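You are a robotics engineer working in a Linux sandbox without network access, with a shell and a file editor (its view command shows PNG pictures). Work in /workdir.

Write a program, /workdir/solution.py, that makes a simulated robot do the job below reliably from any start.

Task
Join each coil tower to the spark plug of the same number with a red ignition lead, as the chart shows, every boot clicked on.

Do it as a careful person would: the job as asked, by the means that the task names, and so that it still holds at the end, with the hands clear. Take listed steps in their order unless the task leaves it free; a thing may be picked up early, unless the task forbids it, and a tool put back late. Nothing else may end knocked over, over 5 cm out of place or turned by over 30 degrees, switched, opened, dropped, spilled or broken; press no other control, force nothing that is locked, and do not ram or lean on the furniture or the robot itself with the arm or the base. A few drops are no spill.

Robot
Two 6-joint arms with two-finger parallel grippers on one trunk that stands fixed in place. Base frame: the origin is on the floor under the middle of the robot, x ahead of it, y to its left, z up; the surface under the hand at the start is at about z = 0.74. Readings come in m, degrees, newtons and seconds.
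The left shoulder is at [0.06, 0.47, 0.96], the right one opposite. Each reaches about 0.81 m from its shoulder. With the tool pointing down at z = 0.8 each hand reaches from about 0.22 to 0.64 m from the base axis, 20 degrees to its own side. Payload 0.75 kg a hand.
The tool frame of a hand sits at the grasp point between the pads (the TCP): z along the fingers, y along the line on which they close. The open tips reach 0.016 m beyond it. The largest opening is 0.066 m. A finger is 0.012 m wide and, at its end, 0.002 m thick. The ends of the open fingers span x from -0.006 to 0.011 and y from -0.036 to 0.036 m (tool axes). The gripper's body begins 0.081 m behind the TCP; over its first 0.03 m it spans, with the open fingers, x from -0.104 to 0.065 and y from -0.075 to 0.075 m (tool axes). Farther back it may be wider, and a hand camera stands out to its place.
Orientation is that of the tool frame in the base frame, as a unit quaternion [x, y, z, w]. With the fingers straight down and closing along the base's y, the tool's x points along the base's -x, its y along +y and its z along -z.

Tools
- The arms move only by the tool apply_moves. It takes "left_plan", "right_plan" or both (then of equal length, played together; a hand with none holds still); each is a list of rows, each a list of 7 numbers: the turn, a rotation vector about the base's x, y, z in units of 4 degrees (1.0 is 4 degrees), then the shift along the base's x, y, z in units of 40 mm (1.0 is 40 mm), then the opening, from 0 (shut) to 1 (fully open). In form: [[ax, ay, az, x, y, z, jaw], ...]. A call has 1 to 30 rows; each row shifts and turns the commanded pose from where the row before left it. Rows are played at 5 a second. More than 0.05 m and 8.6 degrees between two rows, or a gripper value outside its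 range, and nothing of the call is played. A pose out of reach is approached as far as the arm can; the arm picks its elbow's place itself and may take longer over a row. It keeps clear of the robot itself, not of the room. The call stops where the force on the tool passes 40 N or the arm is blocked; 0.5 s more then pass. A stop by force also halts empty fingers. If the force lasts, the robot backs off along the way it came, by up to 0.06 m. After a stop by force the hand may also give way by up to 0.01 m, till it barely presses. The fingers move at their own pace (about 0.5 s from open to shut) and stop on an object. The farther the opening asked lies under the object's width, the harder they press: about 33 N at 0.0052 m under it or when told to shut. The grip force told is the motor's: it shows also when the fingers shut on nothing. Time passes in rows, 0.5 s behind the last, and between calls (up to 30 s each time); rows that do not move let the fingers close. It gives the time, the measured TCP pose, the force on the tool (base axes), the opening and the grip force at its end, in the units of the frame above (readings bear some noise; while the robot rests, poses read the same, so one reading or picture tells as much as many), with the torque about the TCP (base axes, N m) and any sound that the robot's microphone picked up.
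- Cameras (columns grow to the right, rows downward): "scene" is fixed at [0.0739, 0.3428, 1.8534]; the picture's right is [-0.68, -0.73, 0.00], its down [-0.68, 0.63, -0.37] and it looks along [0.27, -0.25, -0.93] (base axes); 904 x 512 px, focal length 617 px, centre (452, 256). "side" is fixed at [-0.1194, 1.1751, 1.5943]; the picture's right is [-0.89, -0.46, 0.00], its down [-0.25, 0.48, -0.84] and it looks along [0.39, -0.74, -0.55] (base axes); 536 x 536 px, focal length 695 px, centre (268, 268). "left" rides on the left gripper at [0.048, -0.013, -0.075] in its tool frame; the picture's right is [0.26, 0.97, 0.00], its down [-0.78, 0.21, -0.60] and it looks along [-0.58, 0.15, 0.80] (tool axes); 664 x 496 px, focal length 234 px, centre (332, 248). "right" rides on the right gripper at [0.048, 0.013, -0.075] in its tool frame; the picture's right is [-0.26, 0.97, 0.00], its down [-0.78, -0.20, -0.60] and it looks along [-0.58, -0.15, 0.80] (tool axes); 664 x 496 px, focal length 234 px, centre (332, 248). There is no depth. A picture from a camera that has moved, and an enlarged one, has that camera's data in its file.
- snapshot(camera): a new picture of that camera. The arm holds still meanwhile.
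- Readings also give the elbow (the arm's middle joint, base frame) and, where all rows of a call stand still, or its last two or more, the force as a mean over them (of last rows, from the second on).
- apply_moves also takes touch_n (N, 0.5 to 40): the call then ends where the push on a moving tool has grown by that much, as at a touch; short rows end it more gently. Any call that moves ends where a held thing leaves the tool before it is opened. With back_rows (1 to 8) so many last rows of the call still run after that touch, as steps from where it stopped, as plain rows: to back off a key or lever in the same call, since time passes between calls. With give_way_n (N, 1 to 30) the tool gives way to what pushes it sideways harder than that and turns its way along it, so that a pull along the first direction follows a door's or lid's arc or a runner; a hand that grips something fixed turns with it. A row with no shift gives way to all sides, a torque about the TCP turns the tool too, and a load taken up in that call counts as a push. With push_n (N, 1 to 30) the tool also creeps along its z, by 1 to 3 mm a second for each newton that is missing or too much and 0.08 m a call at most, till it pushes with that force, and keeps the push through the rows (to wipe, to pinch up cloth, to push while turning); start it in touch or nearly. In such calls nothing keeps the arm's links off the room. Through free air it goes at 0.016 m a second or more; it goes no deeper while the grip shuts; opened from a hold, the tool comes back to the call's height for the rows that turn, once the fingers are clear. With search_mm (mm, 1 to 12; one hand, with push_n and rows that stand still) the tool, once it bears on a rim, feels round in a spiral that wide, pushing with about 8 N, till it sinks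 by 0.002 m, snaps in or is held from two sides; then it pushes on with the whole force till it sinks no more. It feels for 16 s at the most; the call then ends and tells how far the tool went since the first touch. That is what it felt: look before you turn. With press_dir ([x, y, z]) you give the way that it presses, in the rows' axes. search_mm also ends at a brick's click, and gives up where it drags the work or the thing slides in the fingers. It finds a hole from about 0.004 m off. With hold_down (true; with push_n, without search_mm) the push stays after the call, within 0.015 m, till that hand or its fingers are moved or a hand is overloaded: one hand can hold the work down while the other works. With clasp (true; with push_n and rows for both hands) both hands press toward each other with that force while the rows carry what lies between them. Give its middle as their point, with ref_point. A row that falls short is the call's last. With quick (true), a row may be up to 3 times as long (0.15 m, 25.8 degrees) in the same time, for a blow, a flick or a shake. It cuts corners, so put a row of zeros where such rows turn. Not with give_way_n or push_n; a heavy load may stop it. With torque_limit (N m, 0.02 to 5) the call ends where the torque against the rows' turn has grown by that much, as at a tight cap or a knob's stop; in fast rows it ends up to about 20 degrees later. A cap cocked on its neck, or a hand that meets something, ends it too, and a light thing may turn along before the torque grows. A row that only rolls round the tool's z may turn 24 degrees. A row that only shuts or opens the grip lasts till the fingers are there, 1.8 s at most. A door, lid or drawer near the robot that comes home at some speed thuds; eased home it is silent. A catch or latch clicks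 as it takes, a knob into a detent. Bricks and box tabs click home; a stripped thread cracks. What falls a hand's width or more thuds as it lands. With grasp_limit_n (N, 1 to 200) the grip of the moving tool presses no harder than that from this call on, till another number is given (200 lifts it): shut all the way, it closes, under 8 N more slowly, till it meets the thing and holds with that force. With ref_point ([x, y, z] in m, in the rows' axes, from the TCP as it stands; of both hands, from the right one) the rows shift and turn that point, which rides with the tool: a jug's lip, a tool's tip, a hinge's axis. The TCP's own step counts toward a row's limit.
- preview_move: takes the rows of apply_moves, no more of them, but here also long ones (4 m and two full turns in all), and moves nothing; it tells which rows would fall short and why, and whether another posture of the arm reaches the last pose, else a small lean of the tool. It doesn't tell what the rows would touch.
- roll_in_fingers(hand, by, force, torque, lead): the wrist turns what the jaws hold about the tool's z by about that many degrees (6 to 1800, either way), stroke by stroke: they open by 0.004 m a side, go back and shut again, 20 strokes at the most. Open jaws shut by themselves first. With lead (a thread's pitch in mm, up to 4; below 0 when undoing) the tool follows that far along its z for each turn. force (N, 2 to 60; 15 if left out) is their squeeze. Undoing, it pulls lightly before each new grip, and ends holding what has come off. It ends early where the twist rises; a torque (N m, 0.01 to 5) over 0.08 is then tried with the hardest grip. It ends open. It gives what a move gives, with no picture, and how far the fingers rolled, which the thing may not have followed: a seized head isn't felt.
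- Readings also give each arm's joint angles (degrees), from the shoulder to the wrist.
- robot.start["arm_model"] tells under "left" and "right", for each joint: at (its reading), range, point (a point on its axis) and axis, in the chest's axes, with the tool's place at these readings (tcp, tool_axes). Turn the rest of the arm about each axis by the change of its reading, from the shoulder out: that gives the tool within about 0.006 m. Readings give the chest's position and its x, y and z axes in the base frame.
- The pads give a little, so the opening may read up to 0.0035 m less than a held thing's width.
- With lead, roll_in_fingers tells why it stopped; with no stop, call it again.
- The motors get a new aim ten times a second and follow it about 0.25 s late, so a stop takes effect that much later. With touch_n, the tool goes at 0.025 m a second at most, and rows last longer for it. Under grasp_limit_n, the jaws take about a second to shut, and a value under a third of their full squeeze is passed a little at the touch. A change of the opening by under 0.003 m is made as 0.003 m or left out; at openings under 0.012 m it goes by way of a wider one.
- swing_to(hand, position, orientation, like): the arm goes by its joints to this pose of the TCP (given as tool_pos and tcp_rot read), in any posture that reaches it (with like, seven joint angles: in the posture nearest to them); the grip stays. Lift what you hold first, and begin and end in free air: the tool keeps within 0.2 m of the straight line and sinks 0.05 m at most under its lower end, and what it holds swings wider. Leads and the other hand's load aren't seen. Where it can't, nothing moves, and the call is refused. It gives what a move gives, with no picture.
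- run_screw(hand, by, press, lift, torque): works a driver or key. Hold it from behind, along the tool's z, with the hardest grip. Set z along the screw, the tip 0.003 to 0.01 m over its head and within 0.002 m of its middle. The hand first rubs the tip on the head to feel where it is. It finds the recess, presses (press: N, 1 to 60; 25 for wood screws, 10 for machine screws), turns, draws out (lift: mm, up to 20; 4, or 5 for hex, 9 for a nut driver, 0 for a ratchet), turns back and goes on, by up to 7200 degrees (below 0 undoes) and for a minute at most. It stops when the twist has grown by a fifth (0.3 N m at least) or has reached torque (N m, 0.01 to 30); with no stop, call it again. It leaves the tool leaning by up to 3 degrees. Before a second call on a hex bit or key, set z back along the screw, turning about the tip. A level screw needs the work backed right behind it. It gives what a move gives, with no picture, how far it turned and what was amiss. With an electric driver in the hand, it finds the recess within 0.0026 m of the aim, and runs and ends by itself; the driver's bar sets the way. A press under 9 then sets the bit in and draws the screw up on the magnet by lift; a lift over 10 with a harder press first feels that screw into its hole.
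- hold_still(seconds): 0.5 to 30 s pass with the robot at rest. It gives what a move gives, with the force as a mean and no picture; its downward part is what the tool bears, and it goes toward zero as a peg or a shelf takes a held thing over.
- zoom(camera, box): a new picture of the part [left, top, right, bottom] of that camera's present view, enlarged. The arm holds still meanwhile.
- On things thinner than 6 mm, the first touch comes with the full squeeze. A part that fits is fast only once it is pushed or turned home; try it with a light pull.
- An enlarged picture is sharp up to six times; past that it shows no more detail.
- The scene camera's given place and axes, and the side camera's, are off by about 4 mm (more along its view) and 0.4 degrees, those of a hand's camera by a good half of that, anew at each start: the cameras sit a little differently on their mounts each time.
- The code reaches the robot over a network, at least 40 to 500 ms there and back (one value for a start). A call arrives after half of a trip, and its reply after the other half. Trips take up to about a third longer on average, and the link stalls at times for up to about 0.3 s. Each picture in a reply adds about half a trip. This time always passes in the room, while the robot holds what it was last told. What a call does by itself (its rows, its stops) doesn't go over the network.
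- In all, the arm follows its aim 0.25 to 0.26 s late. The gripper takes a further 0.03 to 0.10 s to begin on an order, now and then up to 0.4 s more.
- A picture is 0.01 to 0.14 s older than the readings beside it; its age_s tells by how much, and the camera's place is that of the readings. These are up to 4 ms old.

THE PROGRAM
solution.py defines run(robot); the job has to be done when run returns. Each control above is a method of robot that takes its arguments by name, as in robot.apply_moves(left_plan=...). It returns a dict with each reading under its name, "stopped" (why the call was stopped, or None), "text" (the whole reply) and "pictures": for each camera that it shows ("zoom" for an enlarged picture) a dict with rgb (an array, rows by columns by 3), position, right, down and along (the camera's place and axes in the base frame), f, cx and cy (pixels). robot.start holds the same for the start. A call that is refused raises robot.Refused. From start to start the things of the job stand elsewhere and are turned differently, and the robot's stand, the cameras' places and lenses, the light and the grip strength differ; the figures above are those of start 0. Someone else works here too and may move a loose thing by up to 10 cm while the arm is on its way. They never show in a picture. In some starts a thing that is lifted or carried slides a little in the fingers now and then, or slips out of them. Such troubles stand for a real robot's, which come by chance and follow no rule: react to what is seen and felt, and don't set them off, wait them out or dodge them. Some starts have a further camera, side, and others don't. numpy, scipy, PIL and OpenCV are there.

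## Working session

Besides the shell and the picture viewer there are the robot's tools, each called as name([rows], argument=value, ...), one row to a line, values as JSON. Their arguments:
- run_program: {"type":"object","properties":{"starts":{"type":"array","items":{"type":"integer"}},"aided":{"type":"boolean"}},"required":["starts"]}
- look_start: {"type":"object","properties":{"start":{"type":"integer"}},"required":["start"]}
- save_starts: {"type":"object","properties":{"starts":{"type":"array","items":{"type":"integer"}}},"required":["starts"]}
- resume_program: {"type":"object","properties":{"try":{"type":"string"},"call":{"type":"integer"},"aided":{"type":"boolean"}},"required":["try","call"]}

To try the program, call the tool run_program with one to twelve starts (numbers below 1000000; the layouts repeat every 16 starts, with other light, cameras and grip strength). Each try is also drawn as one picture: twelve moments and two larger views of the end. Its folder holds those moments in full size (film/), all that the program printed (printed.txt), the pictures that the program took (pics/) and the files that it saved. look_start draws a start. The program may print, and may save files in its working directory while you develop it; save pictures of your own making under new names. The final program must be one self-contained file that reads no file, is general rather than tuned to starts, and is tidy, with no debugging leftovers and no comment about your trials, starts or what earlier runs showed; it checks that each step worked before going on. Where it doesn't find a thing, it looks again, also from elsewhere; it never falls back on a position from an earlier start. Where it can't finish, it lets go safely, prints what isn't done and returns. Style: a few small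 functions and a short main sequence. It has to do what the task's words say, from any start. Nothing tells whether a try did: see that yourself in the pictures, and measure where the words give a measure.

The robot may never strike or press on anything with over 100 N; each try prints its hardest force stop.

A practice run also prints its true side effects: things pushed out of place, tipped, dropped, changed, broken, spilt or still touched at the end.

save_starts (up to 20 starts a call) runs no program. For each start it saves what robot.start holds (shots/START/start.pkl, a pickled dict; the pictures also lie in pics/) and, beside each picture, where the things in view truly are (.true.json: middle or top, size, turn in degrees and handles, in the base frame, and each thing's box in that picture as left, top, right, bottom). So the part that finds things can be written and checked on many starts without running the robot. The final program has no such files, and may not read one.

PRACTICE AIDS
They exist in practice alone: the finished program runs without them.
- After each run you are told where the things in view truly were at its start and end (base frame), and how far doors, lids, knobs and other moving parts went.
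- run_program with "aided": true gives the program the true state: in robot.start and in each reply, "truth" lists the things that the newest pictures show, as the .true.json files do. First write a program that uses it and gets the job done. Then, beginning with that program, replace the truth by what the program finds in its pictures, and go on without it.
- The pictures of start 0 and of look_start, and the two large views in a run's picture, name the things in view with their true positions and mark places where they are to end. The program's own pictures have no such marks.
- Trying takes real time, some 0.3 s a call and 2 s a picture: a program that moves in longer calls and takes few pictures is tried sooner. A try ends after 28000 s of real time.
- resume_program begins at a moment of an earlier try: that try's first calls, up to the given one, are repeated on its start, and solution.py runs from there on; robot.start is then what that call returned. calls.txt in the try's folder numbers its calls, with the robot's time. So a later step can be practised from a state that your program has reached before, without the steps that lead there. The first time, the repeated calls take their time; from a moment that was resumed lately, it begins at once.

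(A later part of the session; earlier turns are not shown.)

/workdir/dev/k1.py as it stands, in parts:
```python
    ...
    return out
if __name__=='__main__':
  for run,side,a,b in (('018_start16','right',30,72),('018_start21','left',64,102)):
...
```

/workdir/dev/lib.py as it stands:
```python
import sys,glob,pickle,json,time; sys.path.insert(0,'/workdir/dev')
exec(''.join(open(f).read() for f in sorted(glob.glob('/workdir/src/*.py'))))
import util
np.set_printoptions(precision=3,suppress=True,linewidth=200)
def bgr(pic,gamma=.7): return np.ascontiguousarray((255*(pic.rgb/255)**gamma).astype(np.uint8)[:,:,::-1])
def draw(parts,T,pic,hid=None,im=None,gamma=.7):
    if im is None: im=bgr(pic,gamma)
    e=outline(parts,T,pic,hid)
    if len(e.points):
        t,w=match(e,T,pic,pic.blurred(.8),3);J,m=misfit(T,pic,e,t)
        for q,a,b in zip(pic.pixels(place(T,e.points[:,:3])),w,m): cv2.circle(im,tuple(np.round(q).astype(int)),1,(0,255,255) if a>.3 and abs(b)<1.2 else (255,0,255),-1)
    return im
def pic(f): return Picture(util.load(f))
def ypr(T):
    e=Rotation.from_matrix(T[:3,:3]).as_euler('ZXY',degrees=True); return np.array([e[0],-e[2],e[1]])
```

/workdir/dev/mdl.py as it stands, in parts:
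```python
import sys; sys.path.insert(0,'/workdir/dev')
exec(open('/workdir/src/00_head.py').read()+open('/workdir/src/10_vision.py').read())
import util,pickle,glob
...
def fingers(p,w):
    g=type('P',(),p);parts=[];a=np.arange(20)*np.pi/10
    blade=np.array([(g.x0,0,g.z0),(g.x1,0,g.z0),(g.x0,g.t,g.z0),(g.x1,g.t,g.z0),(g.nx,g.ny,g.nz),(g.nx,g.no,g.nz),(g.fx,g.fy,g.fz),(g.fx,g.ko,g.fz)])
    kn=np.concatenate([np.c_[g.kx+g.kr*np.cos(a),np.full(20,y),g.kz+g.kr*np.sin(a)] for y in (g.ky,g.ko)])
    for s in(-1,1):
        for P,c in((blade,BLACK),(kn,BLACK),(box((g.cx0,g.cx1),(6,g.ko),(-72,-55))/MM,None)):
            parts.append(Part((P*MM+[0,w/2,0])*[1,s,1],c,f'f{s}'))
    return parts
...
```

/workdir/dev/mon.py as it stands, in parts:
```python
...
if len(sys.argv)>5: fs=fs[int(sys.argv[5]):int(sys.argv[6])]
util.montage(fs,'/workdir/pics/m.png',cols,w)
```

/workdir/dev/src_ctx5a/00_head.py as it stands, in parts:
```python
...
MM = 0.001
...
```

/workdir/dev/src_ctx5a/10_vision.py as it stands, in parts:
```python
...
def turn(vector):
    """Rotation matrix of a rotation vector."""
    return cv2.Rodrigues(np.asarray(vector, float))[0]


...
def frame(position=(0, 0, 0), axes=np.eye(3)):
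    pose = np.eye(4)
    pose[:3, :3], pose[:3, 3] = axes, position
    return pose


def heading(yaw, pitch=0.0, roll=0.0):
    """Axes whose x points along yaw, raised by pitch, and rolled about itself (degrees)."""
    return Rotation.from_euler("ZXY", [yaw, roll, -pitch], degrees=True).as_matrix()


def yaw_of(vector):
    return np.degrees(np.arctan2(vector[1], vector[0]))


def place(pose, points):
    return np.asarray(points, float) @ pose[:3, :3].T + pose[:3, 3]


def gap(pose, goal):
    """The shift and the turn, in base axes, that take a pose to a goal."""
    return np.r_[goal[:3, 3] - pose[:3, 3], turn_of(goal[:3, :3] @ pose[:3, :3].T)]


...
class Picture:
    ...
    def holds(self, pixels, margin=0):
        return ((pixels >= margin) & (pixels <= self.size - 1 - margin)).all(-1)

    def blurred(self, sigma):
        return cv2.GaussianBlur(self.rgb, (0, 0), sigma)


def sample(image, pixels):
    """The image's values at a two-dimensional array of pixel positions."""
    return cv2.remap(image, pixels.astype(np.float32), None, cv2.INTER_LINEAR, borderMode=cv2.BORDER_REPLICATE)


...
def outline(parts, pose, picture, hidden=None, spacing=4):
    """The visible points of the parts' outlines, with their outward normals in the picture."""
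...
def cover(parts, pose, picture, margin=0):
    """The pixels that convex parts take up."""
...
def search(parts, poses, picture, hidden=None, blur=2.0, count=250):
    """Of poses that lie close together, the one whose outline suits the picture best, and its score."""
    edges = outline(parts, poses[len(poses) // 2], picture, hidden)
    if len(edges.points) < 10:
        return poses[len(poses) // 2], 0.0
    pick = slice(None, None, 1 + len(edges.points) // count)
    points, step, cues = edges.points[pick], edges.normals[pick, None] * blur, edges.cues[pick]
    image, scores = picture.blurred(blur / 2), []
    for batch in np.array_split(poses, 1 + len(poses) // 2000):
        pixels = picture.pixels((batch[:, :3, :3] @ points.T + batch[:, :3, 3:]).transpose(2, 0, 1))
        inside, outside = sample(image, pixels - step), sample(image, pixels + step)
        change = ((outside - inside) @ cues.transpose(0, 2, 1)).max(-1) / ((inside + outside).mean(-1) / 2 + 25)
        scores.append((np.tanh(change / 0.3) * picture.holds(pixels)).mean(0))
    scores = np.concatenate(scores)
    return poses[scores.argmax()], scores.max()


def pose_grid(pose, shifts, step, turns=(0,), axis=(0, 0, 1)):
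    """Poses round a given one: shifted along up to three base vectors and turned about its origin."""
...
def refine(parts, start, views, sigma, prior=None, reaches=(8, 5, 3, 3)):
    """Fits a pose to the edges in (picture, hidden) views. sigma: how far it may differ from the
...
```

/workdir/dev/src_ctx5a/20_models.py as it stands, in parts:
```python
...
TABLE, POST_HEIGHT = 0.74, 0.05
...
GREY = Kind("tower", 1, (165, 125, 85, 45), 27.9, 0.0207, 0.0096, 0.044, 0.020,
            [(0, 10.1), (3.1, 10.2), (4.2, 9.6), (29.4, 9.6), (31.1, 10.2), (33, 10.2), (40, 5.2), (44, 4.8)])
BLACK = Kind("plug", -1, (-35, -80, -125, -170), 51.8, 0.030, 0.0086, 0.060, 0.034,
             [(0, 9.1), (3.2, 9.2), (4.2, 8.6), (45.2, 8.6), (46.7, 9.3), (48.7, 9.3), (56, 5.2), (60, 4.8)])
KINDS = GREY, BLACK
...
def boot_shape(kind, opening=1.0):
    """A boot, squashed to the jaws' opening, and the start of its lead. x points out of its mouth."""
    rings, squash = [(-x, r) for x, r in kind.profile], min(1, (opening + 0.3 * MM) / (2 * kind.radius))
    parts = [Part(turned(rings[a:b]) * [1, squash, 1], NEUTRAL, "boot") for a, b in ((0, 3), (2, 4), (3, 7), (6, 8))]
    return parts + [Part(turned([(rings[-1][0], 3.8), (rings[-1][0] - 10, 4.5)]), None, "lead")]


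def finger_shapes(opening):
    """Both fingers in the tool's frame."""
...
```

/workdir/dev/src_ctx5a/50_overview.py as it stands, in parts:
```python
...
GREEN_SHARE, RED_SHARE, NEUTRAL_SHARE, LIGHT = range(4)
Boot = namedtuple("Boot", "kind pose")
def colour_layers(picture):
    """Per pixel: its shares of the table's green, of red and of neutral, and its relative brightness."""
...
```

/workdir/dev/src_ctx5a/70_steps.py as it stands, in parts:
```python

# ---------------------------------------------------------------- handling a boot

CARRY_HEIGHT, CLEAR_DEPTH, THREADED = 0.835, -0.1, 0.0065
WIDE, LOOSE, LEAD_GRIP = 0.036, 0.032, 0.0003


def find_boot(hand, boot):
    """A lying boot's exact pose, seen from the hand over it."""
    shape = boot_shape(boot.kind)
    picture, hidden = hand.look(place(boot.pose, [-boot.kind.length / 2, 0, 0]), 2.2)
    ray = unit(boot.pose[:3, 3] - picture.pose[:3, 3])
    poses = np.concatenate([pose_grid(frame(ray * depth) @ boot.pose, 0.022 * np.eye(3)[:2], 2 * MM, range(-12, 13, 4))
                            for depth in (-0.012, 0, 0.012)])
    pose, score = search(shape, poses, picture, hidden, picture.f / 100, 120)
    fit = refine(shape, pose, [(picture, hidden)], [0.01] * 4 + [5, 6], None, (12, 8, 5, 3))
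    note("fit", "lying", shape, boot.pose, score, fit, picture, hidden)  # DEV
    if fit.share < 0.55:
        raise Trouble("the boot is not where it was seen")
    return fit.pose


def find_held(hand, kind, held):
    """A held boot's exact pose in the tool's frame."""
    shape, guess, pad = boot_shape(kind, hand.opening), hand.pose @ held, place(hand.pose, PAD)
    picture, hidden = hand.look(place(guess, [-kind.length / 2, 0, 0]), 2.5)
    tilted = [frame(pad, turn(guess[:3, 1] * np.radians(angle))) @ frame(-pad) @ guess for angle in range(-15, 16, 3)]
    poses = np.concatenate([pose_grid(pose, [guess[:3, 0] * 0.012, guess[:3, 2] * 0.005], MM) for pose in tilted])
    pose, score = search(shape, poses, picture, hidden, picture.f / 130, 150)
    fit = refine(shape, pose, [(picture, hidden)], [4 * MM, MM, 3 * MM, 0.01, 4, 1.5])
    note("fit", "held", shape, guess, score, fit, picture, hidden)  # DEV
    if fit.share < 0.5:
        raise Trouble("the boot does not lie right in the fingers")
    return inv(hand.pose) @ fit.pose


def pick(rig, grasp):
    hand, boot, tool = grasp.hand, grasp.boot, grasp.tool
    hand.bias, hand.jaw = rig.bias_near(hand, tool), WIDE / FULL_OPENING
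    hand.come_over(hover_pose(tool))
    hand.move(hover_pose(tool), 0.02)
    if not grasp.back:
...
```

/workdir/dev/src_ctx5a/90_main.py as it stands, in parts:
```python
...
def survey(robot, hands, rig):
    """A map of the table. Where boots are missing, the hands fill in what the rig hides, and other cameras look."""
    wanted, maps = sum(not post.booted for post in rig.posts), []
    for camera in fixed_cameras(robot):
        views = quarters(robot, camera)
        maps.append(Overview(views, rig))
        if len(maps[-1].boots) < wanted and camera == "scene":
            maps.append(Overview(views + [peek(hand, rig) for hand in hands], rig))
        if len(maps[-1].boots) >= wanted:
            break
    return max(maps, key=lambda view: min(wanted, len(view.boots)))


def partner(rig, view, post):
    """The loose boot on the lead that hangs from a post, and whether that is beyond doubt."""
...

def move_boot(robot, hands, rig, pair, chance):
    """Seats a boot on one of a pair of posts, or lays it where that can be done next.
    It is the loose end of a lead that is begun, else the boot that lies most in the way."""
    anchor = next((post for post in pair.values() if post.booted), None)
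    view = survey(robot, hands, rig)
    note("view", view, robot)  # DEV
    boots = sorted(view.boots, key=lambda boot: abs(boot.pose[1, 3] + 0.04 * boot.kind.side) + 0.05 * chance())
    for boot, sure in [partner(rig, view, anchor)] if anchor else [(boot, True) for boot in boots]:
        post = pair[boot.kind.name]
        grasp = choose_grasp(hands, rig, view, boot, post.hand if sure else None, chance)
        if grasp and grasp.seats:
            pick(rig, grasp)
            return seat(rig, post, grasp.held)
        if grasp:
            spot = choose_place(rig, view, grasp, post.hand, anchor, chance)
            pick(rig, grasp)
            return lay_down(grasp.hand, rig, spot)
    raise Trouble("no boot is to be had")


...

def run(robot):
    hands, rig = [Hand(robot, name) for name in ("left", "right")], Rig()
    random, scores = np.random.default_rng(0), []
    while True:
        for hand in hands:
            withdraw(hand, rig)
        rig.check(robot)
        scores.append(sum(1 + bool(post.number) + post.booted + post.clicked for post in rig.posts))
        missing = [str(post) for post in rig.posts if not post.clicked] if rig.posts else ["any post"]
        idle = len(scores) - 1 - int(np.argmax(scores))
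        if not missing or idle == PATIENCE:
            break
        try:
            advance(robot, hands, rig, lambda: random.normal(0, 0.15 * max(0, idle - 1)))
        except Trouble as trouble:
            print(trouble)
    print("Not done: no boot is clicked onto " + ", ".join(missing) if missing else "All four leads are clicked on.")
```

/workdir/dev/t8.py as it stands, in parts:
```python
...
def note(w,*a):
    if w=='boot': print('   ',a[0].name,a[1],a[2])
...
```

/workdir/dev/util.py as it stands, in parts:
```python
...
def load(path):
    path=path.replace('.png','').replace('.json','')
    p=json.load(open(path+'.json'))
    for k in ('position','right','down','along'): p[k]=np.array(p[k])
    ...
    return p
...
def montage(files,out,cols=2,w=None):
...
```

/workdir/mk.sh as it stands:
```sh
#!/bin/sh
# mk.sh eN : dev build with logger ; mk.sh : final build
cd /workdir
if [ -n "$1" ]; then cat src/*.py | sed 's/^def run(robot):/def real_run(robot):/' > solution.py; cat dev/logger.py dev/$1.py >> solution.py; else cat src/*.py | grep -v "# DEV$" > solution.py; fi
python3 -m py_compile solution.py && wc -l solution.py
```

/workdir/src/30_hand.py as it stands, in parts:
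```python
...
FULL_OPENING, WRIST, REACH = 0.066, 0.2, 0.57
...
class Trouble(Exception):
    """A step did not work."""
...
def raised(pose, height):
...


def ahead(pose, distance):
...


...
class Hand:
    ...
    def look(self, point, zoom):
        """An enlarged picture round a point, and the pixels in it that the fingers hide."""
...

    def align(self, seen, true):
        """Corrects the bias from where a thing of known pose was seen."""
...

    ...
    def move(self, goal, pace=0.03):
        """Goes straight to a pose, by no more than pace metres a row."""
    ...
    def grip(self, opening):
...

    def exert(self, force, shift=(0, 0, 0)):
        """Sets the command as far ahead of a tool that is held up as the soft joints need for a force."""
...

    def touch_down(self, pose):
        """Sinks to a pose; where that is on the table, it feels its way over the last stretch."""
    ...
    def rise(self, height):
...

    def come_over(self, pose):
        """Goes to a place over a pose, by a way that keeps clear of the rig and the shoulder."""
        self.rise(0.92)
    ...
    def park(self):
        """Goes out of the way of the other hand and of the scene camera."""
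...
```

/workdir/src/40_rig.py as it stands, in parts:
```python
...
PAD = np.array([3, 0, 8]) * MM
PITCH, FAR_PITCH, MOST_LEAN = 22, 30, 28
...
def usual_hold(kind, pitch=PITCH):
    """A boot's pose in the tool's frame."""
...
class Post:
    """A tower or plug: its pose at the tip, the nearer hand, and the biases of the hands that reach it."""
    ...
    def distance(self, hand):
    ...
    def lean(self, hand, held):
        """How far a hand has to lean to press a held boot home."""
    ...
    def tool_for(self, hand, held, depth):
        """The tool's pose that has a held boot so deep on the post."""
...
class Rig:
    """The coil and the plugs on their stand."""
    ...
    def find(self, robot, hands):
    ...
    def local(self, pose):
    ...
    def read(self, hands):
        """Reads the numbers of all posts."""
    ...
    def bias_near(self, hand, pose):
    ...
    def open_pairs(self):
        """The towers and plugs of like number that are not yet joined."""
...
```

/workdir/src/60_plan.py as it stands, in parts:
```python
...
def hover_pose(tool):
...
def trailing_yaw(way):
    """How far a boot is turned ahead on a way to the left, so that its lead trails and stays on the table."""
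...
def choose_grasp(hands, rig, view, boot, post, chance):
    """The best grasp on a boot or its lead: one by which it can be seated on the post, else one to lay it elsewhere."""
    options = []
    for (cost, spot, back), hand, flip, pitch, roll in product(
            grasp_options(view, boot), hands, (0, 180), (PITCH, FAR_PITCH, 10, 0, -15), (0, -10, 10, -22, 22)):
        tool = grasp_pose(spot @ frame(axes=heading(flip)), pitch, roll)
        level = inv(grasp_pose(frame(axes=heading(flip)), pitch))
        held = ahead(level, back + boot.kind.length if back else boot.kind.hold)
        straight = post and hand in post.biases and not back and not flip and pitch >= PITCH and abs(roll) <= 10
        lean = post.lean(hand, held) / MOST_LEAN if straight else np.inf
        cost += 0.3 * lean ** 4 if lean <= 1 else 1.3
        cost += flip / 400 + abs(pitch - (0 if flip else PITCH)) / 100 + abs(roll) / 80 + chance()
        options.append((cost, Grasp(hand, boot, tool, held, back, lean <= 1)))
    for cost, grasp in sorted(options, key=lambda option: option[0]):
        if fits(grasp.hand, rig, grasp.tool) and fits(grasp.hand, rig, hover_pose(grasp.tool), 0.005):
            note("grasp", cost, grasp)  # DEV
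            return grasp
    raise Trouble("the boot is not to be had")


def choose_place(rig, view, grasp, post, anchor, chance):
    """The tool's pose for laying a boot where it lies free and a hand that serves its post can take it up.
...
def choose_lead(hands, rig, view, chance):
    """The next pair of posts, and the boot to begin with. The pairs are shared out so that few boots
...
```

```bash
cd /workdir && python3 - <<'E'
def sub(f,a,b,n=1):
    s=open(f).read(); assert s.count(a)>=1,(f,a); open(f,'w').write(s.replace(a,b) if n==0 else s.replace(a,b,n))
f='src/60_plan.py'
s=open(f).read()
s=s[:s.index('    options = []\n    for row, column')]+'''    options = []
    for row, column in zip(*linear_sum_assignment(efforts)):
        side = givers[row].side
        boot = min(view.boots, key=lambda boot: side * boot.pose[1, 3] + (side * boot.pose[1, 3] < 0) * 2 + 0.05 * chance())
        urgency = efforts[row, column] + 20 * max(0, 0.23 - side * rig.local(boot.pose)[1]) + chance()
        options.append((urgency, pairs[column], boot))
    return max(options, key=lambda option: option[0])[1:]
'''
open(f,'w').write(s)

open('src/70_steps.py','w').write('''

# ---------------------------------------------------------------- handling a boot

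CARRY_HEIGHT, CLEAR_DEPTH, THREADED = 0.845, -0.08, 0.0065
WIDE, LOOSE, LEAD_GRIP = 0.036, 0.03, 0.0003


def find_boot(hand, boot):
    """A boot's exact pose, seen from the hand over it. It may lie up on other leads."""
    shape, half = boot_shape(boot.kind), boot.kind.length / 2
    middle = ahead(boot.pose, -half)
    picture, hidden = hand.look(middle[:3, 3], 1.8)
    found = []
    for height, pitch in product((0, 0.013, 0.026, 0.039), (-14, 0, 14)):
        poses = pose_grid(raised(middle, height) @ frame(axes=heading(0, pitch)), 0.03 * np.eye(3)[:2], 2.5 * MM, range(-14, 15, 7))
        found.append(search(shape, ahead(poses, half), picture, hidden, picture.f / 80, 80))
    found.sort(key=lambda option: -option[1])
    fits = [refine(shape, pose, [(picture, hidden)], [0.01] * 4 + [8, 6], None, (12, 8, 5, 3)) for pose, _ in found[:3]]
    fit = max(fits, key=lambda fit: fit.share)
    note("fit", "lying", shape, boot.pose, found[0][1], fit, picture, hidden)  # DEV
    if fit.share < 0.55:
        raise Trouble("the boot is not where it was seen")
    return fit.pose


def find_held(hand, kind, held):
    """A held boot's exact pose in the tool's frame."""
    shape, guess, pad = boot_shape(kind, hand.opening), hand.pose @ held, place(hand.pose, PAD)
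    picture, hidden = hand.look(place(guess, [-kind.length / 2, 0, 0]), 2.5)
    tilted = [frame(pad, turn(guess[:3, 1] * np.radians(angle))) @ frame(-pad) @ guess for angle in range(-18, 19, 3)]
    poses = np.concatenate([pose_grid(pose, [guess[:3, 0] * 0.014, guess[:3, 2] * 0.008], MM) for pose in tilted])
    pose, score = search(shape, poses, picture, hidden, picture.f / 130, 150)
    fit = refine(shape, pose, [(picture, hidden)], [4 * MM, MM, 3 * MM, 0.01, 4, 1.5])
    note("fit", "held", shape, guess, score, fit, picture, hidden)  # DEV
    if fit.share < 0.5:
        raise Trouble("the boot does not lie right in the fingers")
    return inv(hand.pose) @ fit.pose


def pick(rig, grasp):
    hand, boot, tool = grasp.hand, grasp.boot, grasp.tool
    hand.bias, hand.jaw = rig.bias_near(hand, tool), WIDE / FULL_OPENING
    hand.come_over(hover_pose(tool))
    hand.move(hover_pose(tool), 0.02)
    if not grasp.back:
        tool = find_boot(hand, boot) @ inv(boot.pose) @ tool
        if not fits(hand, rig, tool, 0):
            raise Trouble("the boot lies out of the hand's way")
    hand.touch_down(tool)
    note("pose", "down", hand, tool)  # DEV
    hand.grip(0)
    hand.rise(CARRY_HEIGHT)
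    note("pose", "lifted", hand, tool)  # DEV
    thinnest, thickest = (LEAD_GRIP, 0.009) if grasp.back else (0.008, 2 * boot.kind.radius + 0.002)
    if not thinnest < hand.opening < thickest:
        raise Trouble("the grasp failed")


def drawn_back(rig, pose):
    """A pose brought straight back from among the posts or from beside the rig."""
    return frame(rig.pose[:3, 0] * min(0, CLEAR_DEPTH - rig.local(pose)[0])) @ pose


def carry(rig, grasp, goal, anchored):
    """Takes a boot round the rig's corner and along its front, to a place over a goal."""
    hand, goal = grasp.hand, raised(goal, CARRY_HEIGHT - goal[2, 3])
    corner = drawn_back(rig, hand.pose)
    way = goal[:3, 3] - corner[:3, 3]
    axes = heading(trailing_yaw(way[1]) - yaw_of((goal @ grasp.held)[:3, 0])) @ goal[:3, :3]
    route = [frame(corner[:3, 3] + share * way, axes) for share in (0.1, 0.7)]
    if anchored or grasp.back or not all(fits(hand, rig, pose, 0) for pose in route):
        route = [corner]
    for pose in route + [goal]:
        hand.move(pose, 0.02)


def release(hand):
    hand.grip(LOOSE)
    hand.move(hand.pose @ frame([0, 0, -0.045]), 0.01)
    hand.jaw = 1.0


def aim(hand, rig, post, held):
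    """Brings a boot close before its post and corrects the hand's bias from the view past it."""
    hand.move(frame([0, -0.008 * hand.side, 0]) @ post.tool_for(hand, held, -0.025), 0.008)
    picture, hidden = hand.look(place(post.pose, [0, 0, 0.005]), 2.5)
    hidden |= cover(boot_shape(post.kind), hand.pose @ held, picture, 6)
    fit = refine(rig.shape(), rig.pose, [(picture, hidden)], [3 * MM] * 3 + [0.3] * 3)
    note("aim", rig, post, fit, picture, hidden)  # DEV
    if fit.share > 0.35:
        hand.align(fit.pose, rig.pose)


def push_home(hand, post, held):
    """Presses a boot along its post ever harder, till it has clicked, has missed the post or slides in the fingers."""
    axis = post.pose[:3, 0]
    hand.snapped, depths = False, [post.depth(hand.pose @ held)] * 2
    with suppress(Trouble):
        for force in range(2, 46, 2):
            last = hand.snapped
            hand.exert((force - 2 * last) * axis, (depths[-1] - depths[-2]) * axis)
            note("push", force, hand, post, held)  # DEV
            depths.append(post.depth(hand.pose @ held))
            if last or (force >= 10 and depths[-1] < THREADED) or depths[-1] > post.kind.seat + 0.01:
                break
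    post.booted = hand.snapped or post.depth(hand.pose @ held) > THREADED
    with suppress(Trouble):
        hand.exert(0 * axis)
    note("push", 0, hand, post, held)  # DEV
    post.clicked = hand.snapped


def seat(hand, rig, post, held):
    for _ in range(3):
        hand.bias = post.biases[hand]
        hand.move(post.tool_for(hand, held, -0.07), 0.01)
        held = find_held(hand, post.kind, held)
        aim(hand, rig, post, held)
        for depth in (-0.012, -0.006, 0, 0.005):
            hand.move(post.tool_for(hand, held, depth), 0.004)
        push_home(hand, post, held)
        if post.booted:
            return
    raise Trouble(f"the boot does not go onto {post}")


def press_on(post):
    """Takes a boot that has stuck on its post by the tail, where it cannot slide, and presses it home."""
    hand, held = post.hand, ahead(usual_hold(post.kind), post.kind.length - post.kind.hold + 0.003)
    tool = post.tool_for(hand, held, post.kind.seat - 0.007)
    hand.bias, hand.jaw = post.biases[hand], LOOSE / FULL_OPENING
    hand.come_over(tool @ frame([0, 0, -0.045]))
    for height in (0.045, 0.02, 0.008, 0.001):
        hand.move(tool @ frame([0, 0, -height]), 0.01)
    hand.grip(0)
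    push_home(hand, post, held)
    release(hand)


def set_down(hand, rig):
    """After a mishap: brings what the hand still holds down to the table, clear of the rig."""
    hand.rise(TABLE + POST_HEIGHT)
    hand.move(drawn_back(rig, hand.pose), 0.015)
    hand.touch_down(raised(hand.pose, TABLE + 0.022 - hand.pose[2, 3]))


def withdraw(hand, rig):
    """Leaves a hand empty and parked, whatever it was doing."""
    if hand.jaw == 0 and hand.opening > LEAD_GRIP:
        with suppress(Trouble):
            set_down(hand, rig)
    for _ in range(3):
        with suppress(Trouble):
            if hand.jaw == 0:
                release(hand)
            return hand.park()
''')

f='src/90_main.py'
s=open(f).read()
a=s.index('def move_boot'); b=s.index('def run(robot)')
s=s[:a]+'''def move_boot(hands, rig, view, boot, post, anchor, chance, sure=True):
    """Seats a boot on its post, or lays it where that can be done next. Gives where it was let go."""
    grasp = choose_grasp(hands, rig, view, boot, post if sure else None, chance)
    hand = grasp.hand
    goal = post.tool_for(hand, grasp.held, -0.07) if grasp.seats else choose_place(rig, view, grasp, post, anchor, chance)
    pick(rig, grasp)
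    carry(rig, grasp, goal, anchor)
    if grasp.seats:
        seat(hand, rig, post, grasp.held)
    else:
        hand.touch_down(goal)
    release(hand)
    hand.park()
    return goal @ grasp.held


def begin_lead(robot, hands, rig, chance):
    """Seats the first boot of a lead."""
    view = survey(robot, hands, rig)
    pair, boot = choose_lead(hands, rig, view, chance)
    post = pair[boot.kind.name]
    for _ in range(4):
        spot = move_boot(hands, rig, view, boot, post, None, chance)
        if post.booted:
            return
        view = survey(robot, hands, rig)
        boot = min(view.boots, key=lambda boot: norm(gap(boot.pose, spot)[:2]) + (boot.kind is not post.kind), default=None)
        if boot is None or boot.kind is not post.kind:
            raise Trouble("the boot that was laid down is not to be seen")


def finish_lead(robot, hands, rig, anchor, chance):
    """Moves the loose boot of the lead that hangs from a post."""
    post = next(post for post in rig.posts if post.number == anchor.number and post is not anchor)
    view = survey(robot, hands, rig)
    boot, sure = partner(rig, view, anchor)
    move_boot(hands, rig, view, boot, post, anchor, chance, sure)


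def advance(robot, hands, rig, chance):
    """Does the next step of the job."""
    stuck = [post for post in rig.posts if post.booted and not post.clicked]
    anchors = [post for pair in rig.open_pairs() for post in pair.values() if post.booted]
    if not rig.posts:
        rig.find(robot, hands)
    elif not rig.posts[0].number:
        rig.read(hands)
    elif stuck:
        press_on(stuck[0])
    elif anchors:
        finish_lead(robot, hands, rig, anchors[0], chance)
    else:
        begin_lead(robot, hands, rig, chance)


'''+s[b:]
s=s.replace('''    return max(maps, key=lambda view: min(wanted, len(view.boots)))''','''    note("view", max(maps, key=lambda view: min(wanted, len(view.boots))), robot)  # DEV
    return max(maps, key=lambda view: min(wanted, len(view.boots)))''')
open(f,'w').write(s)
E
./mk.sh full; cat dev/calls.py; sed -n 1,5p runs/026_start38/calls.txt; ls runs/026_start38/pics | head -8; ls runs/026_start38/pics | wc -l
```

```text
1246 solution.py
exec(open('/workdir/dev/lib.py').read())
run=glob.glob(f'/workdir/runs/{sys.argv[1]}*')[0]; log,st=pickle.load(open(run+'/log.pkl','rb'))
for i in range(int(sys.argv[2]),min(len(log),int(sys.argv[3]))+1):
    n,kw,r=log[i-1]
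    if n!='apply_moves': print(i,n); continue
    h='left' if 'left_plan' in kw else 'right'; T=frame(r[h+'_tool_pos'],Rotation.from_quat(r[h+'_tcp_rot']).as_matrix())
    print(i,h[0],r['time_s'],len(kw[h+'_plan']),T[:3,3],ypr(T@DOWN).round(),'w',r[h+'_gripper_width'],'F',r[h+'_force'],kw.get('push_n',''),r['stopped'] or '',r.get('heard') or '')
1 2.5 s apply_moves
2 4.8 s apply_moves
3 5.0 s snapshot
4 5.3 s snapshot
5 7.1 s snapshot
000_left.json
000_left.png
000_right.json
000_right.png
000_scene.json
000_scene.png
000_side.json
000_side.png
406
```

```bash
cd /workdir && sed -i 's/    fits = \[refine(shape, pose, \[(picture, hidden)\], \[0.01\] \* 4 + \[8, 6\], None, (12, 8, 5, 3)) for pose, _ in found\[:3\]\]/    fit = max((refine(shape, pose, [(picture, hidden)], [0.01] * 4 + [8, 6], None, (12, 8, 5, 3)) for pose, _ in found[:3]),/; s/    fit = max(fits, key=lambda fit: fit.share)/              key=lambda fit: fit.share)/' src/70_steps.py && ls runs/026_start38/pics | sed -n 8,40p | tr '\n' ' '; cat runs/026_start38/pics/*_zoom.json | head -c 700; grep -n "^lying" runs/026_start38/trace.txt | tail -12; grep -c . runs/026_start38/calls.txt; grep zoom runs/026_start38/calls.txt | head -20
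```

```text
000_side.png 003_scene.json 003_scene.png 004_scene.json 004_scene.png 005_scene.json 005_scene.png 008_zoom.json 008_zoom.png 011_zoom.json 011_zoom.png 013_zoom.json 013_zoom.png 015_zoom.json 015_zoom.png 022_zoom.json 022_zoom.png 024_zoom.json 024_zoom.png 027_zoom.json 027_zoom.png 029_zoom.json 029_zoom.png 033_scene.json 033_scene.png 034_zoom.json 034_zoom.png 035_zoom.json 035_zoom.png 036_zoom.json 036_zoom.png 037_zoom.json 037_zoom.png {"position": [0.3336, 0.1346, 0.8636], "right": [-0.2303, 0.9682, -0.0984], "down": [0.4949, 0.2036, 0.8448], "along": [0.8379, 0.1459, -0.526], "f": 468.0, "cx": 370.0, "cy": 188.0, "age_s": 0.053}{"position": [0.3273, 0.0892, 0.8612], "right": [-0.1791, 0.981, -0.0751], "down": [0.5122, 0.1582, 0.8442], "along": [0.84, 0.1127, -0.5308], "f": 468.0, "cx": 398.0, "cy": 180.0, "age_s": 0.04}{"position": [0.3262, 0.0465, 0.8643], "right": [-0.1673, 0.9827, -0.079], "down": [0.5147, 0.1554, 0.8432], "along": [0.8409, 0.1003, -0.5319], "f": 468.0, "cx": 384.0, "cy": 182.0, "age_s": 0.033}{"position": [0.3256, 0.0055, 0.8641], "right": [-0.1611, 0.9839, -0.0786], "down": [0.5162, 0.1518, 0.8429],209:lying 59 0.7 0.76 [-3.5 -0.1  0.1] [ 0.4 -1.3  0. ]
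227:lying 64 0.88 0.78 [-2.6  0.5  9.2] [ 1.5 -0.4  0. ]
234:lying 67 0.7 0.27 [29.9  7.7 -2.6] [2.1 1.3 0. ]
240:lying 70 0.71 0.26 [30.6  7.8 -4.4] [2.5 1.6 0. ]
246:lying 73 0.74 0.27 [38.5 -6.  -9. ] [ 0.3  1.1 -0. ]
252:lying 76 0.64 0.12 [-3.8 18.7 -7.4] [12.6 -3.8  0. ]
258:lying 79 0.67 0.19 [34.4  1.  -7.7] [-3.  -0.5  0. ]
264:lying 82 0.72 0.29 [29.8  6.1 -3.7] [2.6 2.1 0. ]
276:lying 87 0.55 0.14 [ 21.7 -22.7 -10. ] [-9.6 -1.1  0. ]
282:lying 90 0.55 0.13 [ -2.9  -1.5 -11.1] [ 4.3 -2.   0. ]
288:lying 93 0.54 0.16 [ 15.1 -20.8   2.7] [-7.9  2.6 -0.1]
294:lying 96 0.56 0.26 [-4.6 -0.8 20.8] [ 3.6 -7.6 -0. ]
668
8 11.9 s zoom
10 13.9 s zoom
12 15.8 s zoom
14 17.8 s zoom
19 27.2 s zoom
21 28.9 s zoom
23 30.8 s zoom
25 32.7 s zoom
29 38.3 s zoom
30 38.6 s zoom
31 39.0 s zoom
32 39.3 s zoom
35 46.9 s zoom
51 72.8 s zoom
52 73.2 s zoom
53 73.5 s zoom
54 73.8 s zoom
57 81.0 s zoom
73 112.2 s zoom
74 112.5 s zoom
```

```bash
cd /workdir && cat > dev/t9.py <<'E'
exec(open('/workdir/dev/lib.py').read())
import re
OUT=[]
def note(w,*a):
    if w=='fit': OUT.append(a)
class Fake:
    def look(s,p,z): return s.pic,s.hid
def cases(run):
    log,st=pickle.load(open(run+'/log.pkl','rb')); tr=open(run+'/trace.txt').read().split('\nVIEW')[1:]
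    zooms=sorted(glob.glob(run+'/pics/*_zoom.json'),key=lambda f:int(f.split('/')[-1].split('_')[0])); zi=[i for i,l in enumerate(log) if l[0]=='zoom']
    for b in tr:
        c=int(re.search(r'call (\d+)',b).group(1)); m=re.search(r'grasp (\w+) (\w+) .*seats (\w+) back (\S+) \[(.*?)\] \[(.*?)\]',b); l=re.search(r'^lying (\d+) (\S+) (\S+)',b,re.M)
        if not l: continue
        i=next(i for i in zi if i>=c and log[i][1]['camera']==m.group(1)); h=m.group(1); r=log[i-1][2]
        p=pic(zooms[zi.index(i)]); T=frame(r[h+'_tool_pos'],Rotation.from_quat(r[h+'_tcp_rot']).as_matrix())
        kind=GREY if m.group(2)=='tower' else BLACK; xy=np.array(m.group(5).split(),float); y=np.array(m.group(6).split(),float)[0]
        u=heading(y)[:2,0]
        if (xy-T[:2,3])@u<0: y+=180
        f=Fake(); f.pic=p; f.hid=cover(finger_shapes(r[h+'_gripper_width']),T,p,int(p.f/60))
        yield l.group(1),float(l.group(3)),f,Boot(kind,frame([*xy,TABLE+kind.radius],heading(y)))
if __name__=='__main__':
  ims=[]
  for run in sys.argv[1:]:
    for n,old,f,boot in cases(glob.glob('runs/'+run+'*')[0]):
        t=time.time()
        try: find_boot(f,boot)
        except Trouble: pass
        tag,shape,guess,score,fit,p,hid=OUT[-1]; D=inv(guess)@fit.pose
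        print(run,n,boot.kind.name,'old',old,'new',round(score,2),round(fit.share,2),(D[:3,3]*1000).round(),ypr(D).round(),round(time.time()-t,1))
        if old<.7 or fit.share<.7:
            im=draw(shape,fit.pose,p,hid); cv2.putText(im,f'{n} {fit.share:.2f}',(5,30),0,1,(0,255,255),2); ims.append(im)
  util.montage(ims,'pics/m.png',4,420)
E
python3 dev/t9.py 026_start38 026_start32
```

```text
026_start38 10 plug old 0.88 new 0.96 0.89 [  5. -18.  -1.] [-7.  1.  0.] 0.5
026_start38 12 plug old 0.9 new 0.95 0.9 [  6. -19.  -0.] [-7.  1.  0.] 0.5
026_start38 14 plug old 0.85 new 0.81 0.85 [ 32. -11.   6.] [ 0.  5. -0.] 0.6
026_start38 19 tower old 0.84 new 0.84 0.83 [-11.  -7.  -0.] [-1.  1.  0.] 0.5
026_start38 22 tower old 0.86 new 0.82 0.85 [-13. -10.  -1.] [-4. -2. -1.] 0.5
026_start38 26 tower old 0.87 new 0.81 0.87 [-13. -10.  -0.] [-3. -1. -0.] 0.5
026_start38 30 plug old 0.8 new 0.75 0.8 [-20.  -7. -12.] [ 0. -4.  0.] 0.4
026_start38 35 tower old 0.84 new 0.75 0.82 [-17.   6.  -1.] [-2. -2. -0.] 0.6
026_start38 40 tower old 0.66 new 0.74 0.05 [-17.  16.  44.] [14. 14.  0.] 0.4
026_start38 43 plug old 0.79 new 0.82 0.8 [20. -6.  4.] [-4. -2.  0.] 0.5
026_start38 45 tower old 0.57 new 0.87 0.56 [-11.  -8.  -1.] [-2. -3. -0.] 0.4
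026_start38 48 tower old 0.9 new 0.81 0.88 [ -9. -15.   0.] [-6. -2.  0.] 0.5
026_start38 53 plug old 0.82 new 0.86 0.84 [ 31. -13.   8.] [-1.  4.  0.] 0.5
026_start38 57 tower old 0.84 new 0.79 0.85 [-11.  -8.  -6.] [ 6. -4. -0.] 0.4
026_start38 59 tower old 0.76 new 0.72 0.77 [-14.  -9.  -2.] [-4. -1. -0.] 0.4
026_start38 64 plug old 0.78 new 0.83 0.77 [31. -6. 11.] [ 2.  4. -0.] 0.6
026_start38 67 plug old 0.27 new 0.86 0.8 [ 21. -14.  35.] [ 2.  4. -0.] 0.5
026_start38 70 plug old 0.26 new 0.88 0.8 [ 21. -14.  35.] [ 2.  3. -0.] 0.5
026_start38 73 plug old 0.27 new 0.86 0.82 [ 19. -16.  44.] [2. 7. 1.] 0.5
026_start38 76 plug old 0.12 new 0.86 0.79 [22. -9. 26.] [ 4. -1.  0.] 0.5
026_start38 79 plug old 0.19 new 0.78 0.41 [ 20. -15.  43.] [ 1. 11. -0.] 0.5
026_start38 82 plug old 0.29 new 0.86 0.78 [ 20. -15.  33.] [ 2.  2. -0.] 0.5
026_start38 87 plug old 0.14 new 0.87 0.8 [ 25. -15.  40.] [-1.  9.  0.] 0.5
026_start38 90 plug old 0.13 new 0.85 0.82 [ 26. -13.  39.] [-1. 10.  0.] 0.5
026_start38 93 plug old 0.16 new 0.85 0.8 [ 25. -15.  39.] [-1.  9.  0.] 0.5
026_start38 96 plug old 0.26 new 0.91 0.89 [  5. -21.  33.] [-6.  5. -0.] 0.6
026_start32 10 tower old 0.9 new 0.83 0.89 [-2. -9.  0.] [-2. -2. -0.] 0.5
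026_start32 12 tower old 0.83 new 0.81 0.84 [ 6. -2. -1.] [-3.  1.  0.] 0.5
026_start32 17 plug old 0.83 new 0.9 0.83 [  4. -10.   0.] [-4. -3.  0.] 0.5
026_start32 21 tower old 0.89 new 0.74 0.89 [-3. -9.  2.] [-4. -2. -1.] 0.4
026_start32 23 tower old 0.83 new 0.83 0.83 [ 4. -1. -1.] [ 0. -0. -0.] 0.5
026_start32 28 plug old 0.87 new 0.88 0.87 [ 6.  1. -5.] [-3.  0.  0.] 0.5
026_start32 32 plug old 0.88 new 0.85 0.89 [  5. -10.  -5.] [-2. -0. -1.] 0.5
026_start32 34 plug old 0.86 new 0.92 0.85 [  0. -12.  -1.] [-1. -1. -0.] 0.5
026_start32 39 tower old 0.83 new 0.82 0.83 [ 0. -8.  2.] [-7.  2.  0.] 0.4
026_start32 43 plug old 0.87 new 0.88 0.89 [ -0. -13.  -1.] [-6.  4. -0.] 0.5
026_start32 45 plug old 0.87 new 0.88 0.85 [ -1. -12.  -0.] [-2. -1. -0.] 0.5
026_start32 50 tower old 0.66 new 0.7 0.65 [-10.   2.   6.] [-2.  2.  0.] 0.4
026_start32 53 tower old 0.74 new 0.63 0.74 [-7.  0.  7.] [-6.  4. -0.] 0.4
026_start32 58 tower old 0.75 new 0.73 0.77 [-0.  4. 10.] [-3.  6.  0.] 0.4
026_start32 63 tower old 0.75 new 0.77 0.78 [ 6. -1. -2.] [ -2. -14.  -1.] 0.4
```

View /workdir/pics/m.png

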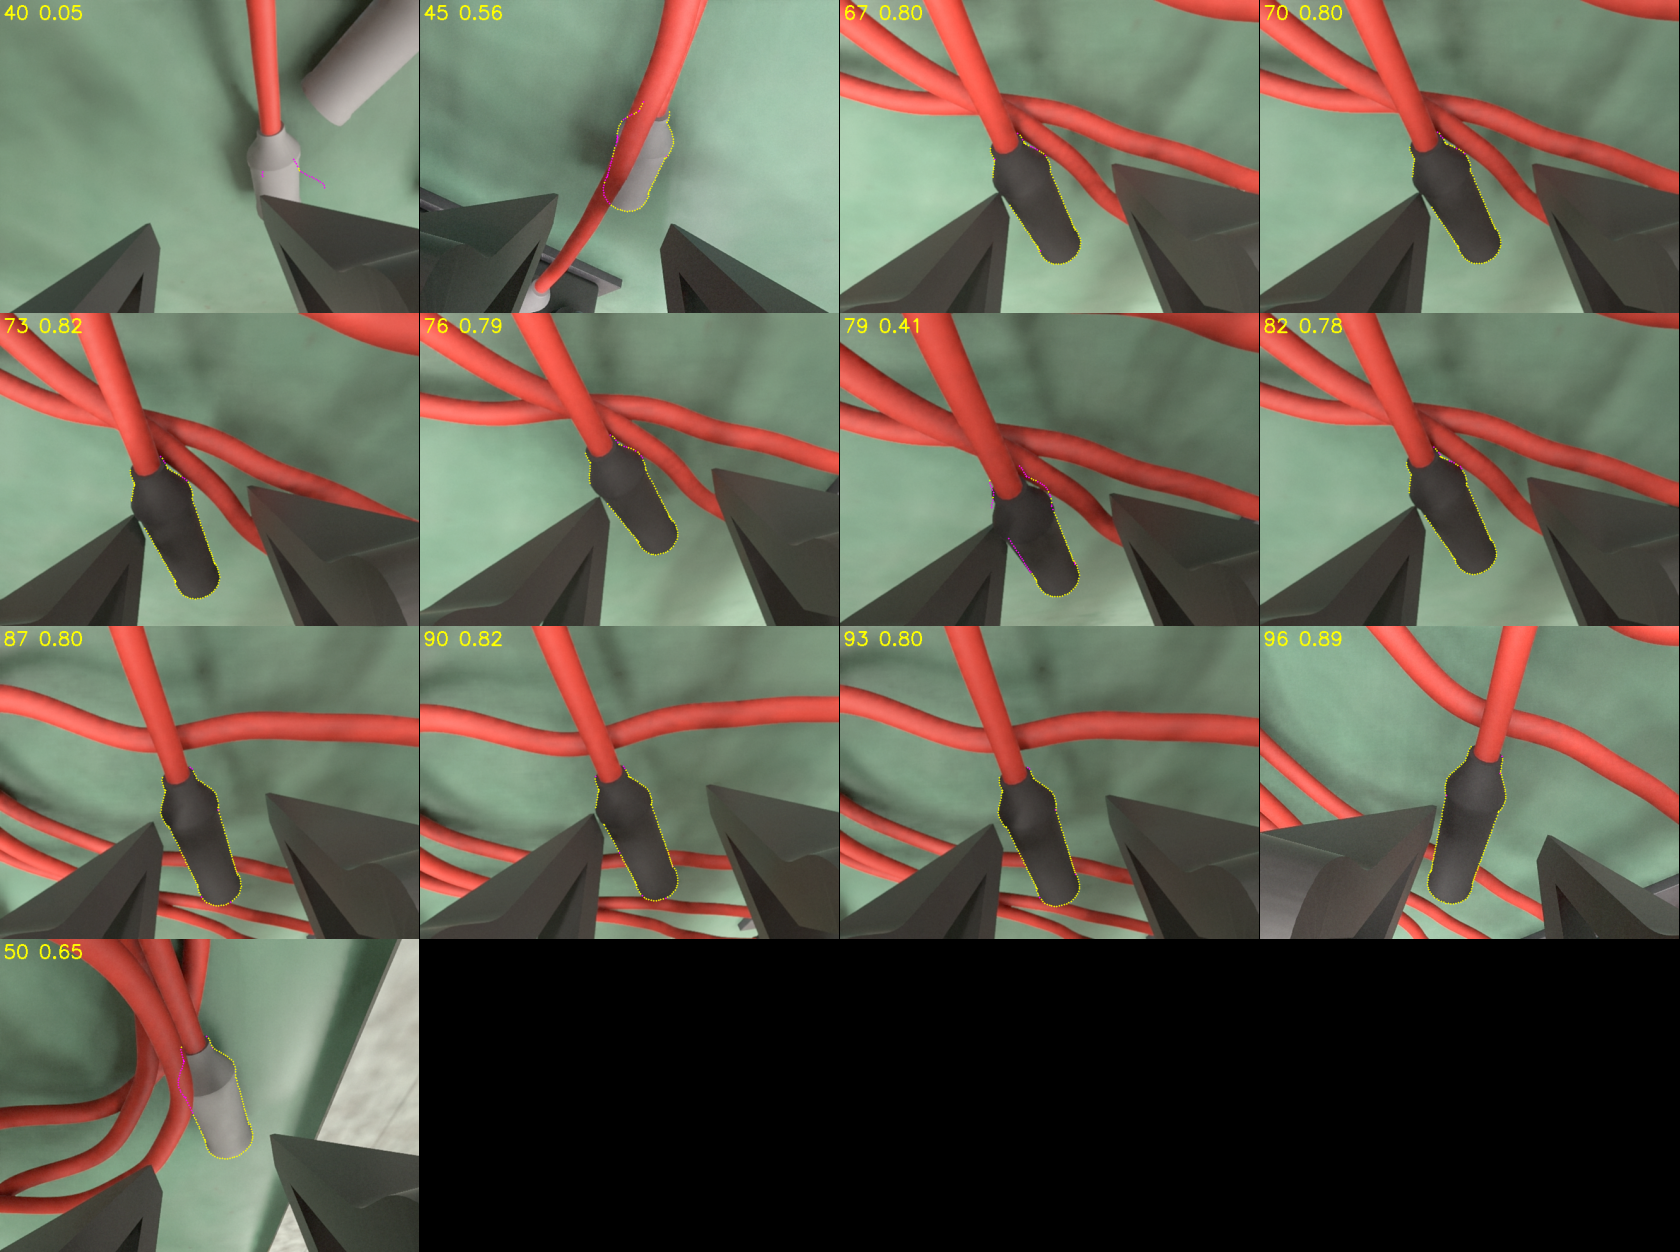

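```bash
cd /workdir && python3 - <<'E'
def sub(f,a,b,n=1):
    s=open(f).read(); assert s.count(a)>=1,(f,a); open(f,'w').write(s.replace(a,b) if n==0 else s.replace(a,b,n))
f='src/10_vision.py'
sub(f,'''    edges = outline(parts, poses[len(poses) // 2], picture, hidden)
    if len(edges.points) < 10:''','''    edges = outline(parts, poses[len(poses) // 2], picture)
    if len(edges.points) < 10:''')
sub(f,'''    image, scores = picture.blurred(blur / 2), []
''','''    image, scores = picture.blurred(blur / 2), []
    shown = np.ones(image.shape[:2], np.float32) if hidden is None else np.float32(~hidden)
''')
sub(f,'''        scores.append((np.tanh(change / 0.3) * picture.holds(pixels)).mean(0))
''','''        seen = sample(shown, pixels) * picture.holds(pixels)
        scores.append((np.tanh(change / 0.3) * seen).mean(0) / np.maximum(seen.mean(0), 0.7))
''')
E
python3 dev/t9.py 026_start38 026_start32 026_start36 026_start41 | awk '{d=$8-$5; if (d<-0.03||d>0.03||$8<0.7) print}'
```

```text
026_start38 40 tower old 0.66 new 0.66 0.64 [-7.  9. -1.] [ 1. -3.  0.] 0.4
026_start38 45 tower old 0.57 new 0.84 0.56 [-11.  -8.  -1.] [-2. -3. -0.] 0.4
026_start38 67 plug old 0.27 new 0.9 0.79 [ 21. -14.  35.] [ 2.  3. -0.] 0.5
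026_start38 70 plug old 0.26 new 0.88 0.8 [ 21. -14.  35.] [ 2.  3. -0.] 0.6
026_start38 73 plug old 0.27 new 0.88 0.79 [ 19. -16.  44.] [ 1.  7. -0.] 0.5
026_start38 76 plug old 0.12 new 0.86 0.79 [22. -9. 26.] [ 4. -1.  0.] 0.5
026_start38 79 plug old 0.19 new 0.82 0.7 [ 19. -15.  43.] [ 1.  7. -0.] 0.5
026_start38 82 plug old 0.29 new 0.86 0.78 [ 21. -15.  33.] [ 2.  2. -0.] 0.5
026_start38 87 plug old 0.14 new 0.88 0.8 [ 25. -15.  40.] [-1.  9.  0.] 0.6
026_start38 90 plug old 0.13 new 0.87 0.82 [ 26. -13.  39.] [-1. 10.  0.] 0.5
026_start38 93 plug old 0.16 new 0.86 0.8 [ 25. -15.  39.] [-1.  9.  0.] 0.6
026_start38 96 plug old 0.26 new 0.91 0.89 [  5. -21.  33.] [-6.  5. -0.] 0.6
026_start32 50 tower old 0.66 new 0.7 0.65 [-10.   2.   6.] [-2.  2.  0.] 0.4
026_start32 53 tower old 0.74 new 0.79 0.29 [  2. -49.  12.] [-19.  19.   1.] 0.4
026_start32 63 tower old 0.75 new 0.77 0.78 [ 6. -1. -2.] [ -2. -14.  -1.] 0.5
026_start36 44 plug old 0.88 new 0.85 0.91 [-1. -2.  2.] [-5. -1. -1.] 0.5
```

```bash
cd /workdir && python3 - <<'E'
def sub(f,a,b,n=1):
    s=open(f).read(); assert s.count(a)>=1,(f,a); open(f,'w').write(s.replace(a,b) if n==0 else s.replace(a,b,n))
f='src/70_steps.py'
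sub(f,'''    found = []
''','''    leads, found = cv2.blur(colour_layers(picture)[..., RED_SHARE], (11, 11)) > 0.1, []
''')
sub(f,'''picture, hidden, picture.f / 80, 80))''','''picture, hidden | leads, picture.f / 80, 80))''')
E
python3 dev/t9.py 026_start38 026_start32 026_start36 026_start41 | awk '{d=$8-$5; if (d<-0.03||d>0.03||$8<0.7) print}'
cat > /tmp/e.py <<'E'
exec(open('/workdir/dev/lib.py').read())
def note(*a): pass
rigs=pickle.load(open('dev/rigs.pkl','rb'))
class H(Hand):
    def __init__(s,name): s.name=name; s.side=1 if name=='left' else -1; s.shoulder=np.array([.06,.47*s.side,.96])
hands=[H('left'),H('right')]
for l in range(16):
    rig=Rig(); rig.pose=rigs[l]; rig.posts=[Post(k,y,rig.pose,hands) for k in KINDS for y in k.posts]
    for p,n in zip(rig.posts,(4,1,3,2,1,2,3,4)):
        p.number=n
        for h in hands:
            if h is p.hand or p.lean(h,usual_hold(p.kind,30))<=MOST_LEAN: p.biases[h]=0
    pairs=rig.open_pairs(); givers=[hands[0]]*2+[hands[1]]*2
    E=np.array([[max((hand not in post.biases) + post.distance(hand) ** 4 for post in pair.values()) for pair in pairs] for hand in givers])
    out=[]
    for r,c in zip(*linear_sum_assignment(E)):
        h=givers[r]; far=max(pairs[c].values(),key=lambda p:p.distance(h))
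        out.append(f"{h.name[0]}{c+1}:"+('RELAY' if E[r,c]>1 else f"{far.lean(h,usual_hold(far.kind,22))}/{far.lean(h,usual_hold(far.kind,30))}"))
    print(l,rig.pose[:2,3],*out)
E
python3 /tmp/e.py
```

```text
026_start38 40 tower old 0.66 new 0.61 0.64 [-7.  9. -1.] [ 1. -3.  0.] 0.4
026_start38 45 tower old 0.57 new 0.71 0.56 [-11.  -8.  -1.] [-2. -2.  0.] 0.4
026_start38 67 plug old 0.27 new 0.89 0.8 [ 21. -14.  35.] [ 2.  4. -0.] 0.5
026_start38 70 plug old 0.26 new 0.87 0.8 [ 21. -14.  35.] [ 2.  3. -0.] 0.5
026_start38 73 plug old 0.27 new 0.86 0.8 [ 19. -16.  44.] [ 1.  7. -0.] 0.5
026_start38 76 plug old 0.12 new 0.84 0.78 [22. -9. 26.] [ 4. -1. -0.] 0.5
026_start38 79 plug old 0.19 new 0.81 0.82 [ 19. -15.  43.] [ 0.  6. -0.] 0.4
026_start38 82 plug old 0.29 new 0.86 0.78 [ 21. -15.  33.] [ 2.  2. -0.] 0.5
026_start38 87 plug old 0.14 new 0.87 0.8 [ 25. -15.  40.] [-1.  9.  0.] 0.5
026_start38 90 plug old 0.13 new 0.78 0.82 [ 26. -13.  39.] [-1. 10.  0.] 0.5
026_start38 93 plug old 0.16 new 0.84 0.8 [ 25. -15.  39.] [-1.  9.  0.] 0.5
026_start38 96 plug old 0.26 new 0.9 0.89 [  5. -21.  33.] [-6.  5. -0.] 0.5
026_start32 50 tower old 0.66 new 0.79 0.65 [-10.   2.   6.] [-2.  1.  0.] 0.4
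026_start32 63 tower old 0.75 new 0.76 0.78 [ 6. -1. -2.] [ -2. -14.  -1.] 0.4
026_start36 44 plug old 0.88 new 0.85 0.91 [-1. -2.  2.] [-5. -1. -1.] 0.5
0 [0.505 0.076] l3:24/20 l1:0/0 r2:RELAY r4:RELAY
1 [ 0.504 -0.072] l1:RELAY l4:RELAY r3:14/10 r2:4/0
2 [0.507 0.085] l3:22/16 l1:0/0 r2:RELAY r4:RELAY
3 [ 0.514 -0.024] l1:28/24 l4:RELAY r3:30/26 r2:20/14
4 [0.447 0.031] l1:0/0 l4:RELAY r3:32/28 r2:20/16
5 [ 0.453 -0.031] l2:30/26 l1:18/14 r3:16/12 r4:RELAY
6 [ 0.46  -0.031] l1:20/16 l2:32/28 r3:16/12 r4:RELAY
7 [ 0.445 -0.034] l1:18/14 l2:30/26 r3:14/10 r4:RELAY
8 [ 0.51  -0.023] l1:28/22 l4:RELAY r3:30/24 r2:18/14
9 [ 0.501 -0.032] l1:28/24 l4:RELAY r3:26/20 r2:14/10
10 [ 0.505 -0.036] l1:30/26 l4:RELAY r3:24/20 r2:14/10
11 [ 0.512 -0.022] l1:28/22 l4:RELAY r3:30/26 r2:20/14
12 [0.515 0.021] l1:16/12 l4:RELAY r3:RELAY r2:32/28
13 [ 0.512 -0.027] l1:28/24 l4:RELAY r3:28/24 r2:18/12
14 [0.505 0.011] l4:RELAY l1:16/12 r3:RELAY r2:26/22
15 [ 0.506 -0.022] l4:RELAY l1:26/22 r3:28/24 r2:18/14
```

```bash
cd /workdir && ./mk.sh full
```

```text
1248 solution.py
```

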